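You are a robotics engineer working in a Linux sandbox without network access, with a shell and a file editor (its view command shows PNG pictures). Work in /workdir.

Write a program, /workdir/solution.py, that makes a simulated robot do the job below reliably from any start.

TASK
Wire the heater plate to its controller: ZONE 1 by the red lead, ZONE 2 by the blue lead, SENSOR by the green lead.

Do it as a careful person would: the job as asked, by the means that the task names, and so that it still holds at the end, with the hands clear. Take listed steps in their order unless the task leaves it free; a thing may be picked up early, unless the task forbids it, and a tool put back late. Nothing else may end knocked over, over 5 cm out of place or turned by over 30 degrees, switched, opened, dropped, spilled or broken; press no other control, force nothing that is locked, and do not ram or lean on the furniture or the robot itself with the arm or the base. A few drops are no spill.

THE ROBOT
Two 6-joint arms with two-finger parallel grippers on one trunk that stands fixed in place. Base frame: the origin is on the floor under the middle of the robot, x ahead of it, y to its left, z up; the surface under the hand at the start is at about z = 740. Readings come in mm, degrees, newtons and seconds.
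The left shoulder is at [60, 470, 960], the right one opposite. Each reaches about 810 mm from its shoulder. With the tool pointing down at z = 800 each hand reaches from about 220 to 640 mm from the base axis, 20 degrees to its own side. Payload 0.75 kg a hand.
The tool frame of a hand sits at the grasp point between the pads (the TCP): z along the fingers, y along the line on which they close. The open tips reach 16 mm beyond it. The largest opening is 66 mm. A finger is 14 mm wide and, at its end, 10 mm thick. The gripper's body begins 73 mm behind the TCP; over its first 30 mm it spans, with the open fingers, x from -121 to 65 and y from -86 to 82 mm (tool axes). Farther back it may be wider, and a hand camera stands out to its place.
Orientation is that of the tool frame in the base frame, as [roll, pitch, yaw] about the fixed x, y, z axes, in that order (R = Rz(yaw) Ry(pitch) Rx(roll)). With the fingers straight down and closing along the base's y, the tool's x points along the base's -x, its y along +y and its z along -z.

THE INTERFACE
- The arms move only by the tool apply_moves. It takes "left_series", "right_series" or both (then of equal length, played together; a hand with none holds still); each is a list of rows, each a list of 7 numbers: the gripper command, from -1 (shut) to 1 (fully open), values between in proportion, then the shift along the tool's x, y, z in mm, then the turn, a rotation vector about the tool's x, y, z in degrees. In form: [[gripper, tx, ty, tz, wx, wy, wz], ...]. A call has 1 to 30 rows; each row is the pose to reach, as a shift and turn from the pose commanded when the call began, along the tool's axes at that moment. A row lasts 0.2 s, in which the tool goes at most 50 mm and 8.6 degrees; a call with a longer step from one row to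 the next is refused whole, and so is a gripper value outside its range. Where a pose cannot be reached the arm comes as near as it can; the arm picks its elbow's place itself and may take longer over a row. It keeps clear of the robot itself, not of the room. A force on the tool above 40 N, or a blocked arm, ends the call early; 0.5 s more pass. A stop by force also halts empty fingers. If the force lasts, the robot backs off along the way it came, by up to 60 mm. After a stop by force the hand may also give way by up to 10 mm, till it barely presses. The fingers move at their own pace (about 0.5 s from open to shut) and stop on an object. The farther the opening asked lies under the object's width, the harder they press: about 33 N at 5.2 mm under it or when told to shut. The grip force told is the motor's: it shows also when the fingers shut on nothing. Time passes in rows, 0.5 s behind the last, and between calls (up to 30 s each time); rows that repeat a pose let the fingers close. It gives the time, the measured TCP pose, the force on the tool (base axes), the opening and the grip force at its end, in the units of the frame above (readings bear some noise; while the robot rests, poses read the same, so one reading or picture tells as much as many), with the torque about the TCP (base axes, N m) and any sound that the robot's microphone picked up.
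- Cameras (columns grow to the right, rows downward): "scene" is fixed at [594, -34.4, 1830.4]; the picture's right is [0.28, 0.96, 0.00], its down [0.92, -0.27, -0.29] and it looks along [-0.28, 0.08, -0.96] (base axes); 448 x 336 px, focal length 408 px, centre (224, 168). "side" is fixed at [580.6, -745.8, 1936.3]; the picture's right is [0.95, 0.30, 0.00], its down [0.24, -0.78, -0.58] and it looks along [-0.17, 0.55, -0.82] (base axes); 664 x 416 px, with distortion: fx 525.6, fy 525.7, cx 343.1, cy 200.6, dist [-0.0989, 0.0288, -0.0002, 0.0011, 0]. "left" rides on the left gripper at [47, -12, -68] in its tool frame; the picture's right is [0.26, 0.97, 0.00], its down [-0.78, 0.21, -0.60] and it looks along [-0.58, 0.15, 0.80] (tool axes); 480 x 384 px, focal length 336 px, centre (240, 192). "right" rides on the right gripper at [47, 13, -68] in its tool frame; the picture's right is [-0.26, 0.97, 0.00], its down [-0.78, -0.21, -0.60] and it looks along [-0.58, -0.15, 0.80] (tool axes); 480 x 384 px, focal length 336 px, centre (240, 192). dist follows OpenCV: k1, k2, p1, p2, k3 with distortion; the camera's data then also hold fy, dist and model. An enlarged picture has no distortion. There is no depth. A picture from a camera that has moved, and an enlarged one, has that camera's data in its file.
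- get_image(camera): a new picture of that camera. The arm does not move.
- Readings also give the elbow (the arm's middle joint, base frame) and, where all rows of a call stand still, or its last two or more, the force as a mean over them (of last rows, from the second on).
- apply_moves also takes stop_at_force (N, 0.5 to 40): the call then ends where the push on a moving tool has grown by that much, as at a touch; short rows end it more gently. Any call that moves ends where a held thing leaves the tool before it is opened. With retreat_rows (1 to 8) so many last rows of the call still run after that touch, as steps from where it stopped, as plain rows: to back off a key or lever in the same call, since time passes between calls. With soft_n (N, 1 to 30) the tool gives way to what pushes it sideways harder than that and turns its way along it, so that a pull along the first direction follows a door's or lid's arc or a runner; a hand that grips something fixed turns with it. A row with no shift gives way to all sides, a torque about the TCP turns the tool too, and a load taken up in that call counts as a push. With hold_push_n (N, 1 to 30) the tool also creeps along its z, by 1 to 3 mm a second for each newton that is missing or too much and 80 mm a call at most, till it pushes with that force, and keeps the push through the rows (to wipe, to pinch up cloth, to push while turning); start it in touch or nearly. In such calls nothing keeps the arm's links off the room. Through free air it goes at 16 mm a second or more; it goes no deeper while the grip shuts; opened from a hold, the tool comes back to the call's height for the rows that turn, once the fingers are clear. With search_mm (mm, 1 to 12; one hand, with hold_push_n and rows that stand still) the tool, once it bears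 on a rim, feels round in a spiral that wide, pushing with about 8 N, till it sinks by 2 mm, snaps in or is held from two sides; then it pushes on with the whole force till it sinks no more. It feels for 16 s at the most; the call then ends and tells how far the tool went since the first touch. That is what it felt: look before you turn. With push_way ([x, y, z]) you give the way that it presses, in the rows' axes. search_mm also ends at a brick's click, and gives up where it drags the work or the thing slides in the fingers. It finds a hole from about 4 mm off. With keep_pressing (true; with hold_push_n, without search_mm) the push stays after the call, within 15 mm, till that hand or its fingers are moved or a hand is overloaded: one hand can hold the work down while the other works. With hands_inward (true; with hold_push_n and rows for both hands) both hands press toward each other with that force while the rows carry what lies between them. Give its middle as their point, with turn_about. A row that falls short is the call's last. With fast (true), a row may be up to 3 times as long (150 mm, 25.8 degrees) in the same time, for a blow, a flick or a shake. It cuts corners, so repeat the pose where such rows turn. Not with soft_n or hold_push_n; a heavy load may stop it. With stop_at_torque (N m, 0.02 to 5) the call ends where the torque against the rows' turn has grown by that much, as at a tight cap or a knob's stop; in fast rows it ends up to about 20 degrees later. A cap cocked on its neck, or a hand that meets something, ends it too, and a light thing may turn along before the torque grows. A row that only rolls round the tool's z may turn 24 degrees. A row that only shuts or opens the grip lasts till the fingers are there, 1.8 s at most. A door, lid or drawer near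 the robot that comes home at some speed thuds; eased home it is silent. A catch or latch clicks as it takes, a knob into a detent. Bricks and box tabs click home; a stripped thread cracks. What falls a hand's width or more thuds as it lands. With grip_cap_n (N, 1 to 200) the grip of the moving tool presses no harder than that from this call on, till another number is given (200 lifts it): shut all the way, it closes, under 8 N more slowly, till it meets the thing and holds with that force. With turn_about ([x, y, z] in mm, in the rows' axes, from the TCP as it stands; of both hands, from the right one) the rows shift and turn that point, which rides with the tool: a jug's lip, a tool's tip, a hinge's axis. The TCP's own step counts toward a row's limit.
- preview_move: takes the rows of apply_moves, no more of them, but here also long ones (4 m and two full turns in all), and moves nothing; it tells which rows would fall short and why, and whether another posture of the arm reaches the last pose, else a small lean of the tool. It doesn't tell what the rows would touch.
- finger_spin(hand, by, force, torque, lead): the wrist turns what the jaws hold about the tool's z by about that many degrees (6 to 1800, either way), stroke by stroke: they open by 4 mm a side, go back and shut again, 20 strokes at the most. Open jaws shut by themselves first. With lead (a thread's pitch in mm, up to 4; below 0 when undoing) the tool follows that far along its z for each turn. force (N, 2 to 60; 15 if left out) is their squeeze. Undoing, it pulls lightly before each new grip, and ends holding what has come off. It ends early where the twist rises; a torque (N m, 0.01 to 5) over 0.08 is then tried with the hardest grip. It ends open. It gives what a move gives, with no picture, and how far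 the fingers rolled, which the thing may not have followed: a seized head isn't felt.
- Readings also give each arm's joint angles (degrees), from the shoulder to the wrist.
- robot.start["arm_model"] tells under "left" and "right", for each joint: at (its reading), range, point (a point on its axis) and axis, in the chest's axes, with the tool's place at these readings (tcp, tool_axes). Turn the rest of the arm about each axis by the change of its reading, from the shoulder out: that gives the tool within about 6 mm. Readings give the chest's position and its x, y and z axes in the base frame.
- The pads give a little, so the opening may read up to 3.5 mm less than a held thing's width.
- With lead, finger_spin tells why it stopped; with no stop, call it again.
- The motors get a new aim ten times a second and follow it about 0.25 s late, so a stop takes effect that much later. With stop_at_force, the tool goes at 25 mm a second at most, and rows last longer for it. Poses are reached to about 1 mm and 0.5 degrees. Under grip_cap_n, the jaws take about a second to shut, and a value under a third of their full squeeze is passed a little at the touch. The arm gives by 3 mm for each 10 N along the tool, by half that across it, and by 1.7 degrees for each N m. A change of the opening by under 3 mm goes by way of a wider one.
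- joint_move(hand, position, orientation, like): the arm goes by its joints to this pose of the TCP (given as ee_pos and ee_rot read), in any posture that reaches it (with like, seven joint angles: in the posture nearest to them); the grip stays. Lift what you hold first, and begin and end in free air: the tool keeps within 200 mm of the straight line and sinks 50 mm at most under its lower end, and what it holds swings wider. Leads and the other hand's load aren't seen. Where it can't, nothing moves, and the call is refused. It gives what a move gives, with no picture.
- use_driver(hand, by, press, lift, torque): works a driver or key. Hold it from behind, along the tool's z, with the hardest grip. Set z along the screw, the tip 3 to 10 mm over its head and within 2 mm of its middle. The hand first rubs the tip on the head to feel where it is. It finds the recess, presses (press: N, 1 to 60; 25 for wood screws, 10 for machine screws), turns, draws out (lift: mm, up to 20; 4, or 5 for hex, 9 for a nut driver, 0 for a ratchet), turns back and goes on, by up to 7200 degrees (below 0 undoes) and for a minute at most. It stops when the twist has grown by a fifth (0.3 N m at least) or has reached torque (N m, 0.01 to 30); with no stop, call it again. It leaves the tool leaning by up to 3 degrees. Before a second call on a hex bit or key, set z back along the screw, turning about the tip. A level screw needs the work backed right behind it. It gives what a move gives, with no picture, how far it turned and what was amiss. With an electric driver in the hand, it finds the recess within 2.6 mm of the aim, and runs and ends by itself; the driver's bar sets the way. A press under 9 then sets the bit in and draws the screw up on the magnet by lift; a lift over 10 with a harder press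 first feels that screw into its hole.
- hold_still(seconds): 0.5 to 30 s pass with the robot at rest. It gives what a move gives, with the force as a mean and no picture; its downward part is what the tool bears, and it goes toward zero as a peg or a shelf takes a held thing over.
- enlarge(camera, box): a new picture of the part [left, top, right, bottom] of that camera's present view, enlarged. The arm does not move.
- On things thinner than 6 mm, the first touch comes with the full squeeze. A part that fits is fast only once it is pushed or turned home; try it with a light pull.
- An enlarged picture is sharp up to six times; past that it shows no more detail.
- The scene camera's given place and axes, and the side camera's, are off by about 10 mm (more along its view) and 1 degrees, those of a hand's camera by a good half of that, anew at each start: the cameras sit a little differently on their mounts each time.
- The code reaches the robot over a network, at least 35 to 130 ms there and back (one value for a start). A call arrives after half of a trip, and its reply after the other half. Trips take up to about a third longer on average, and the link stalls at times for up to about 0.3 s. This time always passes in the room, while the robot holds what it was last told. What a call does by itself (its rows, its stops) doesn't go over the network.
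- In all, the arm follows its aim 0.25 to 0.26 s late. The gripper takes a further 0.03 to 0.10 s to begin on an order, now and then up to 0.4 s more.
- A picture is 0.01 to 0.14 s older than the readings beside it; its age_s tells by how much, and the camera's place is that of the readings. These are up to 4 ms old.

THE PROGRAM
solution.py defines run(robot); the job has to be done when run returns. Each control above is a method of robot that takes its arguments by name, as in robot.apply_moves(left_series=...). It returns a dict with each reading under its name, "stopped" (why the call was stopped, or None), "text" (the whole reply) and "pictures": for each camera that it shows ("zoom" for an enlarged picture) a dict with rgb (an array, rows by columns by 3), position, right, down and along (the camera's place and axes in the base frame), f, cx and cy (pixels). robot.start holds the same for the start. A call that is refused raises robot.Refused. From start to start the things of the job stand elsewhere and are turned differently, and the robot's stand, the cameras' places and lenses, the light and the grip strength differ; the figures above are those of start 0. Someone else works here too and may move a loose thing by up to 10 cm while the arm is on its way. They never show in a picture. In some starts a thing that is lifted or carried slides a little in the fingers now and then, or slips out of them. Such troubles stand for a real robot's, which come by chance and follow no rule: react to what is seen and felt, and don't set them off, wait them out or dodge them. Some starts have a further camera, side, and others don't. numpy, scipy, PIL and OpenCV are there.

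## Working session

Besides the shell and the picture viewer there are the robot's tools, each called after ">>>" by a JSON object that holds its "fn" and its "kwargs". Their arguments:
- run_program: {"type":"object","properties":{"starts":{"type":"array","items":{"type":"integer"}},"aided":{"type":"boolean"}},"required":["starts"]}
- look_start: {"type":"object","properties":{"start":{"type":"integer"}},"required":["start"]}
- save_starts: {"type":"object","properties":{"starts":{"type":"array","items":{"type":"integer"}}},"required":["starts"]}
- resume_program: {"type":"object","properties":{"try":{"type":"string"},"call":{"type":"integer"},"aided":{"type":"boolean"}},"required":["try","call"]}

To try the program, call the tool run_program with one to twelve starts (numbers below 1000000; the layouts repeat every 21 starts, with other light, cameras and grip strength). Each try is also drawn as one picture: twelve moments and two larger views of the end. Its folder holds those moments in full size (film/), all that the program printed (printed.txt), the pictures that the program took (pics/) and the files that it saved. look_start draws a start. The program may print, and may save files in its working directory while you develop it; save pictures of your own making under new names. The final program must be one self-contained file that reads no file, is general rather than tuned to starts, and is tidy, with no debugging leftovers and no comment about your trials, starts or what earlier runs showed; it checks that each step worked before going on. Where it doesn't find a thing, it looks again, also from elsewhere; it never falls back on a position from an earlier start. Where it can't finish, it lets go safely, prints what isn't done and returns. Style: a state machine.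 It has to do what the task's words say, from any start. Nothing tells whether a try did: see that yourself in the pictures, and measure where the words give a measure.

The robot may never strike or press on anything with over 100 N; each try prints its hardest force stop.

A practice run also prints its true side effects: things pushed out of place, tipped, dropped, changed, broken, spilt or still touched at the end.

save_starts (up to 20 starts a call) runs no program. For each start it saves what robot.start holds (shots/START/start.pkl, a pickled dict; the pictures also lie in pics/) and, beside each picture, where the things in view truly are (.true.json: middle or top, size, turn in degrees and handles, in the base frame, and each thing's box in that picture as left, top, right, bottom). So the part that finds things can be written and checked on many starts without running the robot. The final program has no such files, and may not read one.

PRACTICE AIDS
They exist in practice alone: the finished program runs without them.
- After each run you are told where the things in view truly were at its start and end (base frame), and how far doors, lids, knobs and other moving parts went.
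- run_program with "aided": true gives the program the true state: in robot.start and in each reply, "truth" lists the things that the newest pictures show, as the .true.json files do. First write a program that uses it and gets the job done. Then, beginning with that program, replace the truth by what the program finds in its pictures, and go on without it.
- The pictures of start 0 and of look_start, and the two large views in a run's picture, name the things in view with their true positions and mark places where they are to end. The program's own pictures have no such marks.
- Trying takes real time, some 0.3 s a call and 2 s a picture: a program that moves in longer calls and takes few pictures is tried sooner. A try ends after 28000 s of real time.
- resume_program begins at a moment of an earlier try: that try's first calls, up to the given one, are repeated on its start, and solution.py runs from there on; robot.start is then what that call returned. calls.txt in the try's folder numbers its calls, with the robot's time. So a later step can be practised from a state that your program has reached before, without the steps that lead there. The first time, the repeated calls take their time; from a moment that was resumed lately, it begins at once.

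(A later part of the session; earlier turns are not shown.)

```bash
cd /workdir/dev; cat plug.py face.py
```

```text
# A plug's frame lies in the front of its barrel, with x toward the pin. Outlines are (x, radius).
PLUG_RADIUS = 9.5
PIN_LENGTH = 12.0
BARREL = ((0, 8.8), (-0.8, 9.5), (-28, 9.5), (-32, 7.0))
BOOT = ((-32, 5.5), (-44, 3.8))
PIN = ((0, 5.0), (PIN_LENGTH, 5.0))
TINTS = {"red": (1, -1.35, 0), "blue": (0, -0.9, 1), "green": (-0.6, 1, -0.45)}


def rings(outline, count=48):
    angle = np.linspace(0, 2 * np.pi, count, endpoint=False)
    return np.concatenate([np.c_[np.full(count, x), r * np.cos(angle), r * np.sin(angle)] for x, r in outline])


def tint(view, colour):
    """How much of a lead's colour each pixel has."""
    return np.maximum(view.rgb @ np.array(TINTS[colour], np.float32), 0)


def colour_mask(view, colour):
    return tint(view, colour) > 0.24 * view.rgb.max(2) + 4


def silhouette(view, pose, outline, count):
    """Model points spread evenly round a turned body's outline, and their image normals."""
    points = rings(outline)
    pixels = view.project(pose(points))
    order = cv2.convexHull(pixels.astype(np.float32), returnPoints=False)[:, 0]
    order = np.r_[order, order[0]]
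    points, pixels = points[order], pixels[order]
    way = np.r_[0, np.cumsum(np.linalg.norm(np.diff(pixels, axis=0), axis=1))]
    at = (np.arange(count) + 0.5) / count * way[-1]
    piece = np.searchsorted(way, at) - 1
    share = ((at - way[piece]) / (way[piece + 1] - way[piece]))[:, None]
    along = unit(pixels[piece + 1] - pixels[piece])
    normals = np.c_[along[:, 1], -along[:, 0]]
    normals *= np.sign(((pixels[piece] - pixels.mean(0)) * normals).sum(1))[:, None]
    return points[piece] + (points[piece + 1] - points[piece]) * share, normals


def fit_plug(views, colour, guess, prior, spread, reaches=(10, 6, 3, 2)):
    """A plug's pose from its barrel's outline, with the share of that outline that agrees."""
    count = 100
    tints = [tint(view, colour) for view in views]
    masks = [colour_mask(view, colour).astype(np.float32) for view in views]

    def match(pose, reach):
        for view, image, mask in zip(views, tints, masks):
            points, normals = silhouette(view, pose, BARREL, count)
            pixels = view.project(pose(points))
            covered = np.zeros(image.shape, np.uint8)
            from_behind = pose.inv()(view.pose.p)[0] < -16
            fill_hull(covered, view.project(pose(rings(BOOT if from_behind else PIN, 16))))
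            offsets, strength = edge_offsets(image, pixels, normals, reach, -1)
            found = pixels + offsets[:, None] * normals
            good = view.sees(found, view.hidden | grown(covered, 2)) & (strength > 4)
            good &= (sample(mask, found - 2.5 * normals) > 0.5) & (sample(mask, found + 3.5 * normals) < 0.5)
            yield view, points[good], normals[good], found[good]

    pose, covariance, agreeing = fit_pose(guess, match, prior, spread, reaches)
    return pose, covariance, agreeing / (count * len(views))


def find_plugs(view, colour):
    """The plugs of one colour that lie in view, as (pose, covariance, quality)."""
    mask = colour_mask(view, colour)
    gap = cv2.distanceTransform(np.pad(mask, 1).astype(np.uint8), cv2.DIST_L2, 5)[1:-1, 1:-1]
    grid = np.stack(np.meshgrid(np.arange(mask.shape[1]), np.arange(mask.shape[0])), -1)
    ground = view.on_level(grid, TABLE_Z + PLUG_RADIUS)
    scale = view.f / view.depth(ground)
    thick = np.where((gap > 2.5) & (scale > 0.4), gap / scale, 0)
    colourful = mask.astype(np.float32)
    found = []
    for _ in range(5):
        row, col = np.unravel_index(thick.argmax(), thick.shape)
        if thick[row, col] < 5.0:
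            break
        middle, size = ground[row, col], scale[row, col]
        thick[np.linalg.norm(grid - [col, row], axis=-1) < 24 * size] = 0
        if view.hidden[row, col]:
            continue
        guess = best_plug_guess(view, colourful, middle)
        spread = [60, 60, 0.1 * view.depth(middle), 4, 4, 30]
        reaches = np.maximum(np.array([4, 3, 2, 1, 0]) * size, 2)
        pose, covariance, quality = fit_plug([view], colour, guess, guess, spread, reaches)
        if quality > 0.3:
            found.append((pose, covariance, quality))
    return found


def best_plug_guess(view, colourful, middle):
    """The level pose near a coloured blob that best explains barrel, boot and lead."""
    barrel = np.array([(x, y, 0) for x in (-3, -9, -16, -23, -28) for y in (-6, 0, 6)], float)
    beside = np.array([(x, y, 0) for x in (-5, -14, -24) for y in (-15, 15)] + [(8, 0, 0), (16, 0, 0)], float)
    boot = np.array([(x, 0, 0) for x in (-38, -40.5, -43)], float)
    lead = np.array([(x, 0, -0.5) for x in (-50, -54)], float)
    poses = [level(middle, yaw) @ Pose(p=(16 + shift, 0, 0))
             for yaw in range(0, 360, 8) for shift in (-8, -4, 0, 4, 8)]

    def at(points):
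        return view.project(np.array([pose(points) for pose in poses]))

    around = np.median(sample(view.grey, at(beside)))
    dark = np.clip(2 - 3 * view.rgb.max(2) / (around + 1), 0, 1) * ~view.hidden
    score = (2 * sample(colourful, at(barrel)).mean(1) - sample(colourful, at(beside)).mean(1)
             + sample(dark, at(boot)).mean(1) + 0.4 * sample(colourful, at(lead)).mean(1))
    return poses[score.argmax()]


# A face's frame lies in its middle socket, with x into the device, y to the left and z up.
SOCKET_Z = TABLE_Z + 44.0
SOCKET_PITCH = 63.0
SOCKETS = np.array([(0, SOCKET_PITCH, 0), (0, 0, 0), (0, -SOCKET_PITCH, 0)])
DISC_RADIUS, RIM_RADIUS = 11.7, 14.35


class FaceModel:
    """The printed front of a device: its edges, and the look of one socket."""

    def __init__(self, dark, bottom, top):
        parts = []
        angle = np.linspace(0, 2 * np.pi, 40, endpoint=False)
        radial = np.c_[0 * angle, np.cos(angle), np.sin(angle)]
        round_way = np.c_[0 * angle, -np.sin(angle), np.cos(angle)]

        def add(points, tangents, outward, polarity):
            parts.append((points, tangents, np.broadcast_to(outward, points.shape), np.full(len(points), polarity)))

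        for socket in SOCKETS:
            add(socket + DISC_RADIUS * radial, round_way, radial, 1)
            if dark:
                add(socket + RIM_RADIUS * radial, round_way, radial, -1)
                continue
            for side in (-1, 1):
                add(*line_points(socket + (0, side * 25.3, 43), socket + (0, side * 25.3, 64), 5), (0, side, 0), 1)
            for z, side in ((39.9, -1), (67.1, 1)):
                add(*line_points(socket + (0, -22, z), socket + (0, 22, z), 7), (0, 0, side), 1)
        for side in (-1, 1):
            add(*line_points((0, side * 99.8, bottom + 6), (0, side * 99.8, top - 6), 12), (0, side, 0), 0)
        add(*line_points((0, -92, bottom), (0, 92, bottom), 24), (0, 0, -1), 1 if dark else -1)
        self.points, self.tangents, self.outward, self.polarity = (np.concatenate(x) for x in zip(*parts))

        radius = np.hypot(*np.meshgrid(np.arange(-18, 19), np.arange(-18, 19)))
        shades = (0, 1, 0.1) if dark else (0, 0.7, 1)
        look = np.select([radius < DISC_RADIUS, radius < RIM_RADIUS], shades[:2], shades[2])
        self.socket_look = cv2.GaussianBlur(look.astype(np.float32), (0, 0), 1.2)


def lead_mask(view):
    return grown(np.any([colour_mask(view, colour) for colour in TINTS], 0), 2)


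def fit_face(views, model, guess, prior, spread, reaches):
    """A face's pose, its covariance, and how many of the edge points in view agree, of how many."""
    blocked = [view.hidden | lead_mask(view) for view in views]
    in_view = []

    def match(pose, reach):
        in_view.clear()
        for view, hidden in zip(views, blocked):
            pixels, normals = image_normals(view, pose(model.points), model.tangents @ pose.R.T,
                                            model.outward @ pose.R.T)
            offsets, strength = edge_offsets(view.grey, pixels, normals, reach, model.polarity)
            found = pixels + offsets[:, None] * normals
            seen = view.sees(pixels, hidden)
            in_view.append(seen.sum())
            good = seen & view.sees(found, hidden) & (strength > 3 + 0.06 * sample(view.grey, found))
            yield view, model.points[good], normals[good], found[good]

    pose, covariance, agreeing = fit_pose(guess, match, prior, spread, reaches)
    return pose, covariance, agreeing, sum(in_view)


def flatten(view, pose, ys, zs):
    """The picture as it lies on the plane x = 0 of pose, seen from the front, and where it is in view."""
    y, z = np.meshgrid(ys, zs)
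    world = pose(np.stack([0 * y, y, z], -1))
    pixels = view.project(world).astype(np.float32)
    image = cv2.remap(view.grey, pixels, None, cv2.INTER_LINEAR, borderMode=cv2.BORDER_REPLICATE)
    return image, view.sees(pixels) & (view.depth(world) > 30)


def socket_candidates(view, model):
    """Places that look like a socket, as (likeness, place, yaw), best first."""
    found = []
    for yaw, distance in itertools.product((-30, -15, 0, 15, 30), 110 * 1.11 ** np.arange(17)):
        plane = level((*view.pose.p[:2], SOCKET_Z), yaw) @ Pose(p=(distance, 0, 0))
        ys = np.arange(0.9 * distance + 20, -0.9 * distance - 20, -1.0)
        zs = np.arange(32 + 0.12 * distance, -32 - 0.12 * distance, -1.0)
        image, seen = flatten(view, plane, ys, zs)
        likeness = cv2.matchTemplate(image, model.socket_look, cv2.TM_CCOEFF_NORMED)
        contrast = cv2.matchTemplate(image, model.socket_look, cv2.TM_CCOEFF)
        likeness *= seen[18:-18, 18:-18] & (contrast > 800)
        peaks = (likeness > 0.5) & (likeness == cv2.dilate(likeness, np.ones((15, 15))))
        for row, col in zip(*np.nonzero(peaks)):
            found.append((likeness[row, col], plane((0, ys[col + 18], zs[row + 18])), yaw))
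    distinct = []
    for candidate in sorted(found, key=lambda c: -c[0]):
        pixel = view.project(candidate[1])
        if all(np.linalg.norm(pixel - view.project(c[1])) > 12 for c in distinct):
            distinct.append(candidate)
    return distinct[:8]


def pose_from_sockets(view, start, slots, pixels):
    """A nearly upright face whose sockets of these slots lie at these pixels."""
    def match(pose, reach):
        for normal in np.eye(2):
            yield view, SOCKETS[slots], np.tile(normal, (len(slots), 1)), pixels

    return fit_pose(start, match, start, [15, 15, 15, 3, 3, 15], (40, 20, 6))[0]


def find_face(view, model):
    """The face anywhere in the view, as (pose, covariance), or None."""
    candidates = socket_candidates(view, model)
    guesses = []
    for (_, place, yaw), slot in itertools.product(candidates[:4], range(3)):
        start = level(place, yaw) @ Pose(p=-SOCKETS[slot])
        slots, pixels = [slot], [view.project(place)]
        for other in set(range(3)) - {slot}:
            expected = view.project(start(SOCKETS[other]))
            misses = [np.linalg.norm(view.project(c[1]) - expected) for c in candidates]
            if min(misses) < 0.4 * np.linalg.norm(expected - pixels[0]) / abs(other - slot):
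                slots.append(other)
                pixels.append(view.project(candidates[np.argmin(misses)][1]))
        guesses.append(pose_from_sockets(view, start, slots, np.array(pixels)))
    best, most = None, 0
    for guess in guesses:
        size = view.f / view.depth(guess.p)
        prior = level((*guess.p[:2], SOCKET_Z), guess.yaw)
        reaches = np.maximum(np.array([5, 4, 3, 2, 1, 0]) * size, 2)
        pose, covariance, agreeing, seen = fit_face([view], model, guess, prior, [40, 40, 20, 4, 4, 20], reaches)
        if agreeing > max(most, 70, 0.6 * seen) and pose.R[2, 2] > np.cos(np.radians(12)):
            best, most = (pose, covariance), agreeing
    return best
```

```bash
cd /workdir/dev; cat kin.py arm0.py ex4.py tl.py mont.py show.py
```

```text
class Chain:
    """An arm's kinematics, from the robot's own model of it."""

    def __init__(self, model, chest):
        self.used = [i for i, axis in enumerate(model["axis"]) if np.linalg.norm(axis) > 0.5]
        self.rest = np.array(model["at"])[self.used]
        self.limits = np.array(model["range"])[self.used]
        self.points = chest(np.array(model["point"])[self.used])
        self.axes = unit(np.array(model["axis"])[self.used]) @ chest.R.T
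        axes = Rotation.from_matrix(np.array(model["tool_axes"]).T).as_matrix()
        self.tool = chest @ Pose(axes, model["tcp"])

    def forward(self, joints):
        """The tool's pose, and its motion (mm, degrees) for each degree of each joint."""
        carried, points, axes = Pose(), [], []
        for point, axis, angle in zip(self.points, self.axes, joints - self.rest):
            points.append(carried(point))
            axes.append(carried.R @ axis)
            R = turn(axis * angle)
            carried = carried @ Pose(R, point - R @ point)
        tool = carried @ self.tool
        return tool, np.r_[np.radians(np.cross(axes, tool.p - np.array(points))).T, np.array(axes).T]

    def inverse(self, target, joints):
        """Joint angles near the given ones that reach the target, and by how much they miss it."""
        scale = np.array([1, 1, 1, 4, 4, 4.0])
        for _ in range(25):
            tool, jacobian = self.forward(joints)
            miss = np.r_[target.p - tool.p, turn_of(target.R @ tool.R.T)] * scale
            if np.linalg.norm(miss) < 0.02:
                break
            jacobian = jacobian * scale[:, None]
            step = np.linalg.solve(jacobian.T @ jacobian + 0.02 * np.eye(6), jacobian.T @ miss)
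            joints = np.clip(joints + step * min(1, 20 / np.abs(step).max()), *self.limits.T)
        return joints, np.linalg.norm(miss)


PLAY = np.array([0.22, 1.0, 0.6, 0.25, 0.35, 0.25])
FULL_OPENING = 66.0
POINTING_DOWN = np.diag([-1.0, 1.0, -1.0])
LOG = []

def between(a, b, share):
    return a.moved((b.p - a.p) * share, turn_of(b.R @ a.R.T) * share)


def steps(a, b, mm, degrees):
    count = int(max(1, np.ceil(np.linalg.norm(b.p - a.p) / mm), np.ceil(np.linalg.norm(turn_of(b.R @ a.R.T)) / degrees)))
    return [between(a, b, (k + 1) / count) for k in range(count)]


def leaning(tilt):
    return turn([0, -tilt, 0]) @ POINTING_DOWN


def picture_pose(picture):
    axes = np.array([picture["right"], picture["down"], picture["along"]]).T
    return Pose(Rotation.from_matrix(axes).as_matrix(), picture["position"])


class Arm:
    def __init__(self, robot, name):
        self.robot, self.name = robot, name
        start = robot.start
        self.chain = Chain(start["arm_model"][name], Pose(np.array(start["chest axes"]).T, start["chest position"]))
        self.reading = start
        self.sense = np.zeros(6)
        self.grip = 1.0
        self.error = np.eye(3)
        self.mount = self.tool.inv() @ picture_pose(start["pictures"][name])
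        self.nominal_mount = self.mount

    @property
    def joints(self):
        return np.array(self.reading[self.name + "_joint angles"])[self.chain.used]

    @property
    def tool(self):
        read = self.chain.forward(self.joints)[0]
        return Pose(read.R @ self.error, read.p)

    @property
    def opening(self):
        return self.reading[self.name + "_grip_width"]

    @property
    def force(self):
        return np.array(self.reading[self.name + "_wrist_force"])

    def as_read(self, pose):
        return Pose(pose.R @ self.error.T, pose.p)

    def send(self, aims, **options):
        """Commands the joint angles one after the other."""
        origin = self.chain.forward(self.joints + self.sense * PLAY)[0]
        poses = [origin]
        for aim in aims:
            poses += steps(poses[-1], self.chain.forward(aim)[0], 45, 8)
        for first in range(0, len(poses) - 1, 30):
            rows = [poses[first].inv() @ pose for pose in poses[first + 1:first + 31]]
            rows = [[float(x) for x in (self.grip, *row.p, *turn_of(row.R))] for row in rows]
            self.reading = self.robot.apply_moves(**{self.name + "_series": rows}, **options)
            LOG.append(('move', self.name, self.reading))
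            if self.reading["stopped"]:
                return False
        return True

    def move(self, *targets, pace=30.0, way=None, **options):
        joints, sense, aims = self.joints, self.sense, []
        last = self.chain.forward(joints)[0]
        for target in map(self.as_read, targets):
            for pose in steps(last, target, pace, 6):
                ahead = self.chain.inverse(pose, joints)[0]
                sense = np.where(np.abs(ahead - joints) > 0.03, np.sign(ahead - joints), sense)
                joints = ahead
                aims.append(joints + sense * PLAY)
            last = target
        if way is not None:
            sense = np.sign(np.linalg.solve(self.chain.forward(joints)[1], np.r_[way, 0, 0, 0]))
            aims[-1:] = [joints + sense * PLAY * share for share in (-1.8, -1.8, -1.8, -0.5, 0.3, 0.75, 1)]
        done = self.send(aims, **options)
        self.sense = sense if done else np.zeros(6)
        return done

    def set_opening(self, width, **options):
        self.grip = float(np.clip(2 * width / FULL_OPENING - 1, -1, 1))
        self.reading = self.robot.apply_moves(**{self.name + "_series": [[self.grip, 0, 0, 0, 0, 0, 0]]}, **options)
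        LOG.append(('grip', self.name, self.reading))

    def look(self, tag='', box=None):
        if box is None:
            reply = self.robot.get_image(camera=self.name)
            picture = reply["pictures"][self.name]
        else:
            reply = self.robot.enlarge(camera=self.name, box=[float(x) for x in box])
            picture = reply["pictures"]["zoom"]
        view = View(picture, self.tool @ self.mount)
        view.hidden = finger_mask(view, self.tool, self.opening)
        view.picture = picture
        view.truth = reply.get('truth')
        LOG.append(('pic', self.name, dict(tag=tag, picture=picture, truth=view.truth, state={k: v for k, v in self.reading.items() if k not in ('pictures', 'truth')},
                    tool=(self.tool.R, self.tool.p), mount=(self.mount.R, self.mount.p))))
        return view
import pickle
np.set_printoptions(precision=1, suppress=True, linewidth=200)
MODELS={'left':FaceModel(False,-42,84),'right':FaceModel(True,-44.2,36)}
TILT=25
GRASP=Pose(leaning(TILT),(-19,0,9.5))
def dump(): pickle.dump(LOG,open('log.pkl','wb'))
def tr(v,name,near):
    c=sorted([t for t in v.truth if t['name']==name],key=lambda t:np.linalg.norm(np.array(t['centre'])-near))
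    return (c[0]['centre'],c[0]['yaw'],c[0]['tilt']) if c else None
def survey(arm):
    y=200 if arm.name=='left' else -100
    arm.move(Pose(leaning(35),(330,y,900)))
    v=arm.look('survey')
    arm.mount,q=calibrate_mount([v.picture,arm.robot.start['pictures'][arm.name]],arm.mount,arm.opening)
    v=View(v.picture,arm.tool@arm.mount); v.hidden=finger_mask(v,arm.tool,arm.opening)
    face,cov=find_face(v,MODELS[arm.name]); print(arm.name,q,arm.mount.p,face.p,turn_of(face.R))
    return level_by(arm,face)
def level_by(arm,face):
    fix=level(face.p,face.yaw).R@face.R.T; t=arm.tool
    arm.error=arm.error@t.R.T@fix@t.R
    return arm.tool@t.inv()@face
def pick(arm,colour,plug):
    arm.set_opening(40)
    for b,h in ((65,80),(20,40),(5,20),(0,6)):
        goal=level(plug.p,plug.yaw)@GRASP.moved((-b,0,h))
        arm.move(*([Pose(goal.R,(*goal.p[:2],900))] if h==80 else []),goal,pace=30 if h>40 else 8)
        print(' err',arm.tool.p-goal.p,turn_of(arm.tool.R@goal.R.T))
        v=arm.look('pick')
        c=sorted(find_plugs(v,colour),key=lambda c:np.linalg.norm(c[0].p-plug.p)); plug=c[0][0]
        print(' plug',plug.p,plug.yaw,np.degrees(plug.R[2,0]),c[0][2],tr(v,colour+' plug',plug.p))
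    goal=level(plug.p,plug.yaw)@GRASP
    arm.move(goal,pace=3); print(' err',arm.tool.p-goal.p,arm.force)
    v=arm.look('down')
    arm.set_opening(0); print(arm.reading['text'])
    held=arm.tool.inv()@plug
    v=arm.look('shut')
    arm.move(arm.tool.moved((0,0,60)),pace=15)
    v=arm.look('lifted'); print(tr(v,colour+' plug',plug.p),arm.opening)
    return held
def in_hand(arm,v,colour,held):
    g=arm.tool@held
    p,cov,q=fit_plug([v],colour,g,g,[4,4,4,3,8,8],(16,10,6,3,2)); held=arm.tool.inv()@p
    d=GRASP@held; print(' held',d.p,turn_of(d.R),np.sqrt(np.diag(cov))*10,q)
    return held
def approach(arm,colour,face,slot,held):
    for gap in (60,40,25,18):
        goal=face@Pose(p=SOCKETS[slot]+(-gap,0,0))@held.inv()
        arm.move(goal,pace=20,way=face.R[:,0])
        v=arm.look('gap%d'%gap); held=in_hand(arm,v,colour,held)
        face,cov,a,n=fit_face([v],MODELS[arm.name],face,face,[10,10,10,3,3,3],(24,16,8,4,2))
        rel=face.inv()@arm.tool@held
        print(' gap',gap,'face',face.p,turn_of(face.R),a,n,np.sqrt(np.diag(cov))*10,'rel',rel.p-SOCKETS[slot],turn_of(rel.R),tr(v,colour+' plug',face.p))
    return face,held
def run(robot):
  try:
    L,R=Arm(robot,'left'),Arm(robot,'right')
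    for arm,colour,plug,slot in ((L,'green',level((447,197,749),42),2),(R,'red',level((484,-167,749),-56),2)):
        face=survey(arm)
        held=pick(arm,colour,plug)
        face,held=approach(arm,colour,face,slot,held)
        push(arm,colour,face,slot,held)
  finally: dump()

def raw(arm,d,colour,face,**kw):
    d=arm.as_read(arm.tool).R.T@d
    r=arm.reading=arm.robot.apply_moves(**{arm.name+'_series':[[arm.grip,*map(float,d),0,0,0]]},**kw)
    class V: truth=r['truth']
    extra=[l for l in r['text'].split('\n') if not l.startswith(('left_','right_','chest','time','left joints','right joints'))]
    print('  ',face.inv()(arm.tool.p),arm.force@face.R,arm.opening,tr(V,colour+' plug',face.p),r['stopped'],extra,[k for k in r if not k.startswith(('left_','right_','chest'))][3:])
def push(arm,colour,face,slot,held):
    for k in range(13): raw(arm,face.R[:,0]*2,colour,face)
    arm.look('in')
    for k in range(10): raw(arm,-face.R[:,0]*2,colour,face)
    arm.look('pulled')
# offline helpers
import pickle, sys, glob, json
sys.path.insert(0,'/workdir/dev')
for f in ('geo','hand','plug','face','kin'):
    try: exec(compile(open(f'/workdir/dev/{f}.py').read(),f'/workdir/dev/{f}.py','exec'))
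    except FileNotFoundError: pass
from mont import mont
np.set_printoptions(precision=2, suppress=True, linewidth=200)
def campose(P):
    R=np.array([P['right'],P['down'],P['along']]).T
    return Pose(Rotation.from_matrix(R).as_matrix(),P['position'])
def toolpose(st,h): return Pose(Rotation.from_euler('xyz',st[h+'_ee_rot'],degrees=True).as_matrix(),st[h+'_ee_pos'])
def loadlog(n): return pickle.load(open(glob.glob(f'/workdir/runs/{n}*/log.pkl')[0],'rb'))
def dots(im,px,c,s=1):
    for p in px:
        if abs(p).max()<3000: cv2.circle(im,tuple(int(v) for v in np.round(((p+.5)*s-.5)*16)),12,c,-1,cv2.LINE_AA,4)
def draw_plug(im,v,pose,s=1):
    for o,c in ((BARREL,(255,255,0)),(BOOT,(0,255,255)),(PIN,(255,0,255))):
        dots(im,v.project(pose(silhouette(v,pose,o,50)[0])),c,s)
MODEL0=json.loads([l for l in open('/workdir/runs/003_start0/printed.txt') if l.startswith('{"left"')][0])
CH={h:Chain(MODEL0[h],Pose(p=(0,0,960))) for h in MODEL0}
def joints(r,h): return np.delete(np.array(r[h+'_joint angles']),2)
import pickle, sys, numpy as np
from PIL import Image, ImageDraw
def mont(ims, cols, out, labels=None):
    w=max(i.shape[1] for i in ims); h=max(i.shape[0] for i in ims)
    rows=(len(ims)+cols-1)//cols
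    M=Image.new('RGB',(w*cols,h*rows))
    d=ImageDraw.Draw(M)
    for k,i in enumerate(ims):
        M.paste(Image.fromarray(i),((k%cols)*w,(k//cols)*h))
        if labels: d.text(((k%cols)*w+3,(k//cols)*h+3),str(labels[k]),fill=(255,255,0))
    M.save(out)
if __name__=='__main__':
    cam=sys.argv[1]; a=int(sys.argv[2]); b=int(sys.argv[3])
    ims=[];L=[]
    for s in range(a,b):
        d=pickle.load(open(f'shots/{s}/start.pkl','rb'))
        if cam in d['pictures']:
            ims.append(d['pictures'][cam]['rgb']);L.append(s)
    mont(ims,4,f'dev/m_{cam}_{a}.png',L)
import sys,glob; sys.path.insert(0,'/workdir/dev')
from mont import mont
import numpy as np
from PIL import Image
d=glob.glob(f'/workdir/runs/{sys.argv[1]}*')[0]
cols=int(sys.argv[2])
fs=sorted(glob.glob(d+'/pics/*.png'))
fs=[f for f in fs if not f.split('/')[-1].startswith('000')]
if len(sys.argv)>3:
    want=[]
    for a in sys.argv[3:]:
        if '-' in a: lo,hi=a.split('-'); want+=range(int(lo),int(hi)+1)
        else: want.append(int(a))
    fs=[f for f in fs if int(f.split('/')[-1].split('_')[0]) in want]
mont([np.array(Image.open(f).convert('RGB')) for f in fs],cols,'/workdir/dev/v.png',[f.split('/')[-1] for f in fs])
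print(len(fs))
```

View /workdir/start0/pics/000_scene.png

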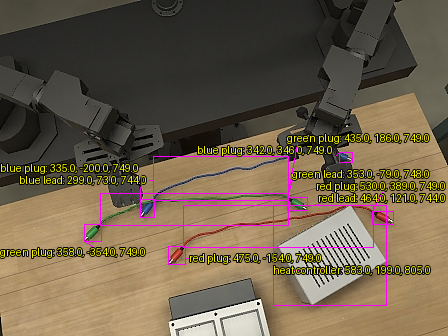

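```bash
cd /workdir; ls runs; ls runs/008_start0 runs/008_start0/pics; cat dev/lay.py dev/t6.py; python3 dev/show.py 008 4; cat runs/008_start0/printed.txt | cut -c1-260 | tail -70
```

```text
003_start0
004_start0
005_start0
006_start0
007_start0
008_start0
runs/008_start0:
calls.txt
film
film.png
log.pkl
pics
printed.txt
solution.py

runs/008_start0/pics:
000_left.json
000_left.png
000_right.json
000_right.png
000_scene.json
000_scene.png
000_side.json
000_side.png
002_left.json
002_left.png
006_left.json
006_left.png
009_left.json
009_left.png
011_left.json
011_left.png
013_left.json
013_left.png
015_left.json
015_left.png
018_left.json
018_left.png
020_left.json
020_left.png
022_left.json
022_left.png
025_left.json
025_left.png
027_left.json
027_left.png
029_left.json
029_left.png
045_left.json
045_left.png
058_left.json
058_left.png
060_right.json
060_right.png
064_right.json
064_right.png
067_right.json
067_right.png
069_right.json
069_right.png
071_right.json
071_right.png
073_right.json
073_right.png
076_right.json
076_right.png
078_right.json
078_right.png
081_right.json
081_right.png
083_right.json
083_right.png
085_right.json
085_right.png
088_right.json
088_right.png
103_right.json
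103_right.png
116_right.json
116_right.png
from tl import *
M={'left':FaceModel(False,-42,84),'right':FaceModel(True,-44.2,36)}
name={'left':'heat controller','right':'heater plate'}
lay={s:{'plugs':{}} for s in range(21)}
for s in range(40):
    for f in glob.glob(f'/workdir/shots/{s}/pics/*.true.json'):
        for t in json.load(open(f))['things']:
            if 'heat' in t['name']:
                p=level((*t['centre'][:2],SOCKET_Z),t['yaw']+90)@Pose(p=(-t['size'][1]/2,0,0)); lay[s%21][t['name']]=(p.p,p.yaw,True)
            elif 'plug' in t['name']:
                p=level(t['centre'],t['yaw']+90)@Pose(p=(16,0,0)); lay[s%21]['plugs'][t['name'].split()[0],'left' if t['yaw']>-90 else 'right']=(p.p,p.yaw)
p=level((689,-97,SOCKET_Z),-3)@Pose(p=(-110,0,0)); lay[0]['heater plate']=(p.p,p.yaw,True)
for s in range(21):
    for h in name:
        if name[h] in lay[s]: continue
        E=[]
        for k in (s,s+21):
            if k>=40: continue
            d=pickle.load(open(f'/workdir/shots/{k}/start.pkl','rb')); P=d['pictures'][h]; tool=toolpose(d,h); m,q=calibrate_mount([P],tool.inv()@campose(P),66)
            v=View(P,tool@m); v.hidden=finger_mask(v,tool,66); f=find_face(v,M[h])[0]
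            fix=level(f.p,f.yaw).R@f.R.T; E.append(np.r_[tool.p+fix@(f.p-tool.p),f.yaw])
        E=np.mean(E,0); lay[s][name[h]]=(np.r_[E[:2],SOCKET_Z],E[3],False)
pickle.dump(lay,open('lay.pkl','wb'))
from tl import *
lay=pickle.load(open('lay.pkl','rb'))
SH={'left':np.array([60,470,960.]),'right':np.array([60,-470,960.])}
def lean(t,r): return turn([r,0,0])@turn([0,-t,0])@np.diag([-1.,1,-1])
def wd(h,plug,t,r):
    T=plug@Pose(turn([r,0,0]))@Pose(lean(t,0),(-19,0,8.5)); return np.linalg.norm(T((0,0,-200))-SH[h])
def boxdist(face,size,p):
    q=face.inv()(p); return np.hypot(max(-q[0],q[0]-size[1],0),max(abs(q[1])-size[0]/2,0))
for s,l in lay.items():
    c=level(*l['heat controller'][:2]); hp=level(*l['heater plate'][:2]); o=f'{s:2d} C{c.p[:2].round()} {c.yaw:4.0f} H{hp.p[:2].round()} {hp.yaw:4.0f} |'
    o+=' Cs '+'/'.join('%d'%wd('left',c@Pose(p=SOCKETS[2]),t,r) for t,r in ((25,0),(30,-25)))
    o+=' Hz2 '+'/'.join('%d'%wd('right',hp@Pose(p=SOCKETS[0]),t,r) for t,r in ((25,0),(35,25),(40,45)))+' L%d'%wd('left',hp@Pose(p=SOCKETS[0]),35,-25)
    o+=' Hs '+'/'.join('%d'%wd('right',hp@Pose(p=SOCKETS[1]),t,r) for t,r in ((25,0),(35,25),(40,45)))
    o+=' | pick %d'%max(wd(h,level(*v),25,0) for (k,h),v in l['plugs'].items())
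    for (k,h),v in l['plugs'].items():
        g=level(*v)((-16,0,0)); a=boxdist(c,(200,150),g); b=boxdist(hp,(230,220),g)
        if a<90 or b<70: o+=f' {k[0]}{h[0]}:{min(a,b):.0f}'
    print(o)
28
   [-18.6 -64.7   5.1] [ 4.9 -8.  -0.2] 0.0 ([438.0, 191.0, 749.0], -42.0, 90) None [] ["left joints allow a turn about the tool's z of", 'truth', 'pictures']
   [-20.7 -62.9   2.2] [ 6.1 -9.9 -1.2] 0.0 ([438.0, 191.0, 749.0], -42.0, 90) None [] ["left joints allow a turn about the tool's z of", 'truth', 'pictures']
   [-22.6 -63.1   1.3] [  6.8 -10.4  -2.6] 0.0 ([438.0, 191.0, 749.0], -42.0, 90) None [] ["left joints allow a turn about the tool's z of", 'truth', 'pictures']
   [-25.2 -62.2  -0.7] [  6.5 -10.7  -2.8] 0.0 ([438.0, 191.0, 749.0], -42.0, 90) None [] ["left joints allow a turn about the tool's z of", 'truth', 'pictures']
   [-27.4 -62.2  -2.1] [  7.3 -12.9  -3.1] 0.0 ([438.0, 191.0, 749.0], -42.0, 90) None [] ["left joints allow a turn about the tool's z of", 'truth', 'pictures']
   [-30.7 -61.6  -4.4] [  7.7 -13.1  -4.8] 0.0 ([438.0, 191.0, 749.0], -42.0, 90) None [] ["left joints allow a turn about the tool's z of", 'truth', 'pictures']
right 0.9875 [ 52.1  13.7 -62.6] [583.2 -87.5 783.7] [-0.6 -0.4 -2.6]
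 err [1.9 0.7 2. ] [ 0.1  0.5 -0.1]
 plug [ 488.  -172.3  744. ] -55.10182083883826 -1.046276814210172 0.83 ([475.0, -154.0, 749.0], -146.0, 90)
 err [-0.8  1.  -1. ] [ 0.1  0.1 -0.2]
 plug [ 486.3 -169.5  748.1] -55.16325930184585 -1.1027489209233114 0.82 ([475.0, -154.0, 749.0], -146.0, 90)
 err [0.2 1.3 0.7] [ 0.  -0.1  0.2]
 plug [ 486.1 -168.7  749. ] -54.8860436755463 -0.48696752946036237 0.81 ([475.0, -154.0, 749.0], -146.0, 90)
 err [-0.5 -1.5 -0.2] [ 0.1 -0.1  0. ]
 plug [ 485.8 -169.4  749. ] -54.99572247531933 -0.8819249884905528 0.77 ([475.0, -154.0, 749.0], -146.0, 90)
 err [1.2 0.6 1. ] [-11.6 -12.    4.4]
time_s: 64.1
left_ee_pos: [493.0, 113.1, 781.7]
left_ee_rot: [-179.3, 25.8, -166.6]
left_wrist_force: [2.7, -3.2, -1.8]
left_mean force: [3.88, -3.95, -2.68]
left_ft_torque: [0.07, 0.06, 0.01]
left_grip_width: 0.0
left_finger_force: 26.0
left_joint angles: [47.1, 46.4, 0.0, 76.4, -30.3, 47.2, 79.0]
left_elbow: [235.1, 280.2, 1124.8]
right_ee_pos: [477.4, -151.6, 758.6]
right_ee_rot: [179.9, 25.3, 124.9]
right_wrist_force: [-13.4, -13.6, 3.6]
right_mean force: [-12.94, -13.48, 4.07]
right_ft_torque: [0.35, -0.07, 0.13]
right_grip_width: 17.4
right_finger_force: 33.3
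right_joint angles: [46.5, 53.4, 0.0, 66.9, -27.0, 67.4, 113.7]
right_elbow: [247.8, -269.7, 1090.0]
right joints allow a turn about the tool's z of: [60.0, -280.0]
chest position: [-0.2, -0.5, 960.0]
chest axes: [[1.0, 0.0, 0.0], [0.0, 1.0, 0.0], [0.0, 0.0, 1.0]]
([475.0, -155.0, 804.0], -145.0, 91) 17.4
 held [-0.1 -0.5  0. ] [-0.3 -1.6  0.3] [10.4  2.5  2.6 28.8 19.1  5. ] 0.41
 gap 60 face [581.6 -88.8 784.1] [ 0.   0.3 -2.3] 86 87 [5.2 1.1 4.1 4.4 7.3 7.3] rel [-59.2   8.1   5.1] [ 0.5 -3.2  0.2] ([501.0, -141.0, 789.0], -93.0, 92)
 held [ 0.3 -0.6 -0.1] [-0.4 -2.6  0.3] [10.7  2.6  3.  28.3 21.2  5.2] 0.4
 gap 40 face [581.  -89.3 784. ] [ 0.1  0.4 -2.2] 89 92 [2.7 1.6 1.8 3.3 5.4 7.7] rel [-39.7   0.9  -0.3] [-0.1 -1.1 -0.3] ([519.0, -149.0, 785.0], -93.0, 89)
 held [-0.  -0.5 -0. ] [-0.6 -2.1  0.4] [10.6  2.5  3.4 28.4 20.6  5.1] 0.4
 gap 25 face [580.  -89.2 784. ] [ 0.3  2.2 -2. ] 79 87 [2.8 1.5 1.8 3.3 5.  7.1] rel [-25.8   0.2  -1.6] [-0.7 -0.9  0.1] ([533.0, -151.0, 785.0], -93.0, 87)
 held [-0.2 -0.4  0. ] [-0.7 -1.9  0.6] [12.   2.7  3.9 28.8 22.7  5.5] 0.39
 gap 18 face [580.7 -89.3 784.5] [ 0.2  1.3 -2.2] 92 102 [2.5 0.9 1.4 1.9 5.2 3.8] rel [-17.9   0.5   0.8] [0.4 0.8 0.4] ([541.0, -151.0, 787.0], -93.0, 86)
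   [-34.  -61.6  11.7] [-14.3 -12.1   0.4] 17.4 ([544.0, -150.0, 787.0], -93.0, 86) None [] ["right joints allow a turn about the tool's z of", 'truth', 'pictures']
   [-31.5 -62.   10.4] [-15.3 -12.1   1.8] 17.4 ([546.0, -150.0, 786.0], -93.0, 86) None [] ["right joints allow a turn about the tool's z of", 'truth', 'pictures']
   [-30.6 -62.4  10.4] [-15.4 -12.4   1.1] 17.4 ([547.0, -151.0, 786.0], -93.0, 86) None [] ["right joints allow a turn about the tool's z of", 'truth', 'pictures']
   [-28.4 -63.1  10.8] [-15.3 -13.5   1.9] 17.4 ([549.0, -152.0, 787.0], -93.0, 86) None [] ["right joints allow a turn about the tool's z of", 'truth', 'pictures']
   [-27.2 -63.2  10.8] [-18.  -12.6   2.6] 17.4 ([550.0, -152.0, 787.0], -93.0, 86) None [] ["right joints allow a turn about the tool's z of", 'truth', 'pictures']
   [-26.9 -62.6  10.6] [-20.  -15.    2.2] 17.4 ([551.0, -152.0, 787.0], -94.0, 86) None [] ["right joints allow a turn about the tool's z of", 'truth', 'pictures']
   [-24.1 -62.8  11.1] [-22.7 -14.5   3.9] 17.4 ([553.0, -152.0, 787.0], -94.0, 86) None [] ["right joints allow a turn about the tool's z of", 'truth', 'pictures']
   [-24.  -62.6  10.3] [-24.7 -17.3   6.3] 17.4 ([554.0, -152.0, 787.0], -94.0, 86) None [] ["right joints allow a turn about the tool's z of", 'truth', 'pictures']
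   [-22.5 -62.3  11.3] [-27.5 -18.8   6.3] 17.4 ([555.0, -152.0, 787.0], -94.0, 86) None [] ["right joints allow a turn about the tool's z of", 'truth', 'pictures']
   [-21.5 -62.4  10.6] [-29.7 -19.6   7.5] 17.4 ([555.0, -151.0, 786.0], -95.0, 87) None [] ["right joints allow a turn about the tool's z of", 'truth', 'pictures']
   [-19.6 -62.1   9.3] [-26.3 -17.4   5.4] 17.4 ([558.0, -152.0, 785.0], -95.0, 89) None [] ["right joints allow a turn about the tool's z of", 'truth', 'pictures']
   [-17.1 -62.8   9.8] [-29.2 -19.5   7. ] 17.4 ([560.0, -152.0, 785.0], -94.0, 89) None ['heard: snap'] ["right joints allow a turn about the tool's z of", 'heard', 'truth', 'pictures']
   [-17.1 -62.4   9.5] [-32.2 -21.    7. ] 17.4 ([560.0, -152.0, 785.0], -94.0, 89) None [] ["right joints allow a turn about the tool's z of", 'truth', 'pictures']
   [-16.9 -62.3  10. ] [-20.  -12.1   8.5] 17.4 ([560.0, -152.0, 785.0], -94.0, 89) None [] ["right joints allow a turn about the tool's z of", 'truth', 'pictures']
   [-16.9 -62.3  10. ] [-7.  -2.6  8.9] 17.3 ([560.0, -152.0, 785.0], -94.0, 89) None [] ["right joints allow a turn about the tool's z of", 'truth', 'pictures']
   [-16.7 -62.7   8.5] [ 2.6  5.5 11.2] 17.3 ([560.0, -152.0, 784.0], -94.0, 91) None [] ["right joints allow a turn about the tool's z of", 'truth', 'pictures']
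   [-16.8 -63.    8.7] [6.2 7.  9. ] 17.3 ([560.0, -152.0, 784.0], -94.0, 92) None [] ["right joints allow a turn about the tool's z of", 'truth', 'pictures']
   [-17.4 -62.5   8.7] [8.7 9.3 6.6] 17.3 ([560.0, -152.0, 784.0], -94.0, 92) None [] ["right joints allow a turn about the tool's z of", 'truth', 'pictures']
   [-17.5 -63.2   8. ] [13.3 10.4  5.5] 17.3 ([560.0, -152.0, 784.0], -94.0, 92) None [] ["right joints allow a turn about the tool's z of", 'truth', 'pictures']
   [-17.1 -63.4   8.4] [16.  11.9  3.9] 17.3 ([559.0, -152.0, 784.0], -93.0, 93) None [] ["right joints allow a turn about the tool's z of", 'truth', 'pictures']
   [-18.  -62.9   8.7] [23.7 16.4  0.1] 17.3 ([559.0, -152.0, 784.0], -93.0, 93) None [] ["right joints allow a turn about the tool's z of", 'truth', 'pictures']
   [-18.1 -63.3   8.5] [25.5 17.9 -1. ] 17.3 ([559.0, -152.0, 784.0], -93.0, 93) None [] ["right joints allow a turn about the tool's z of", 'truth', 'pictures']
   [-19.4 -63.4   8.1] [26.3 17.8 -1.6] 17.3 ([558.0, -152.0, 784.0], -93.0, 93) None [] ["right joints allow a turn about the tool's z of", 'truth', 'pictures']
```

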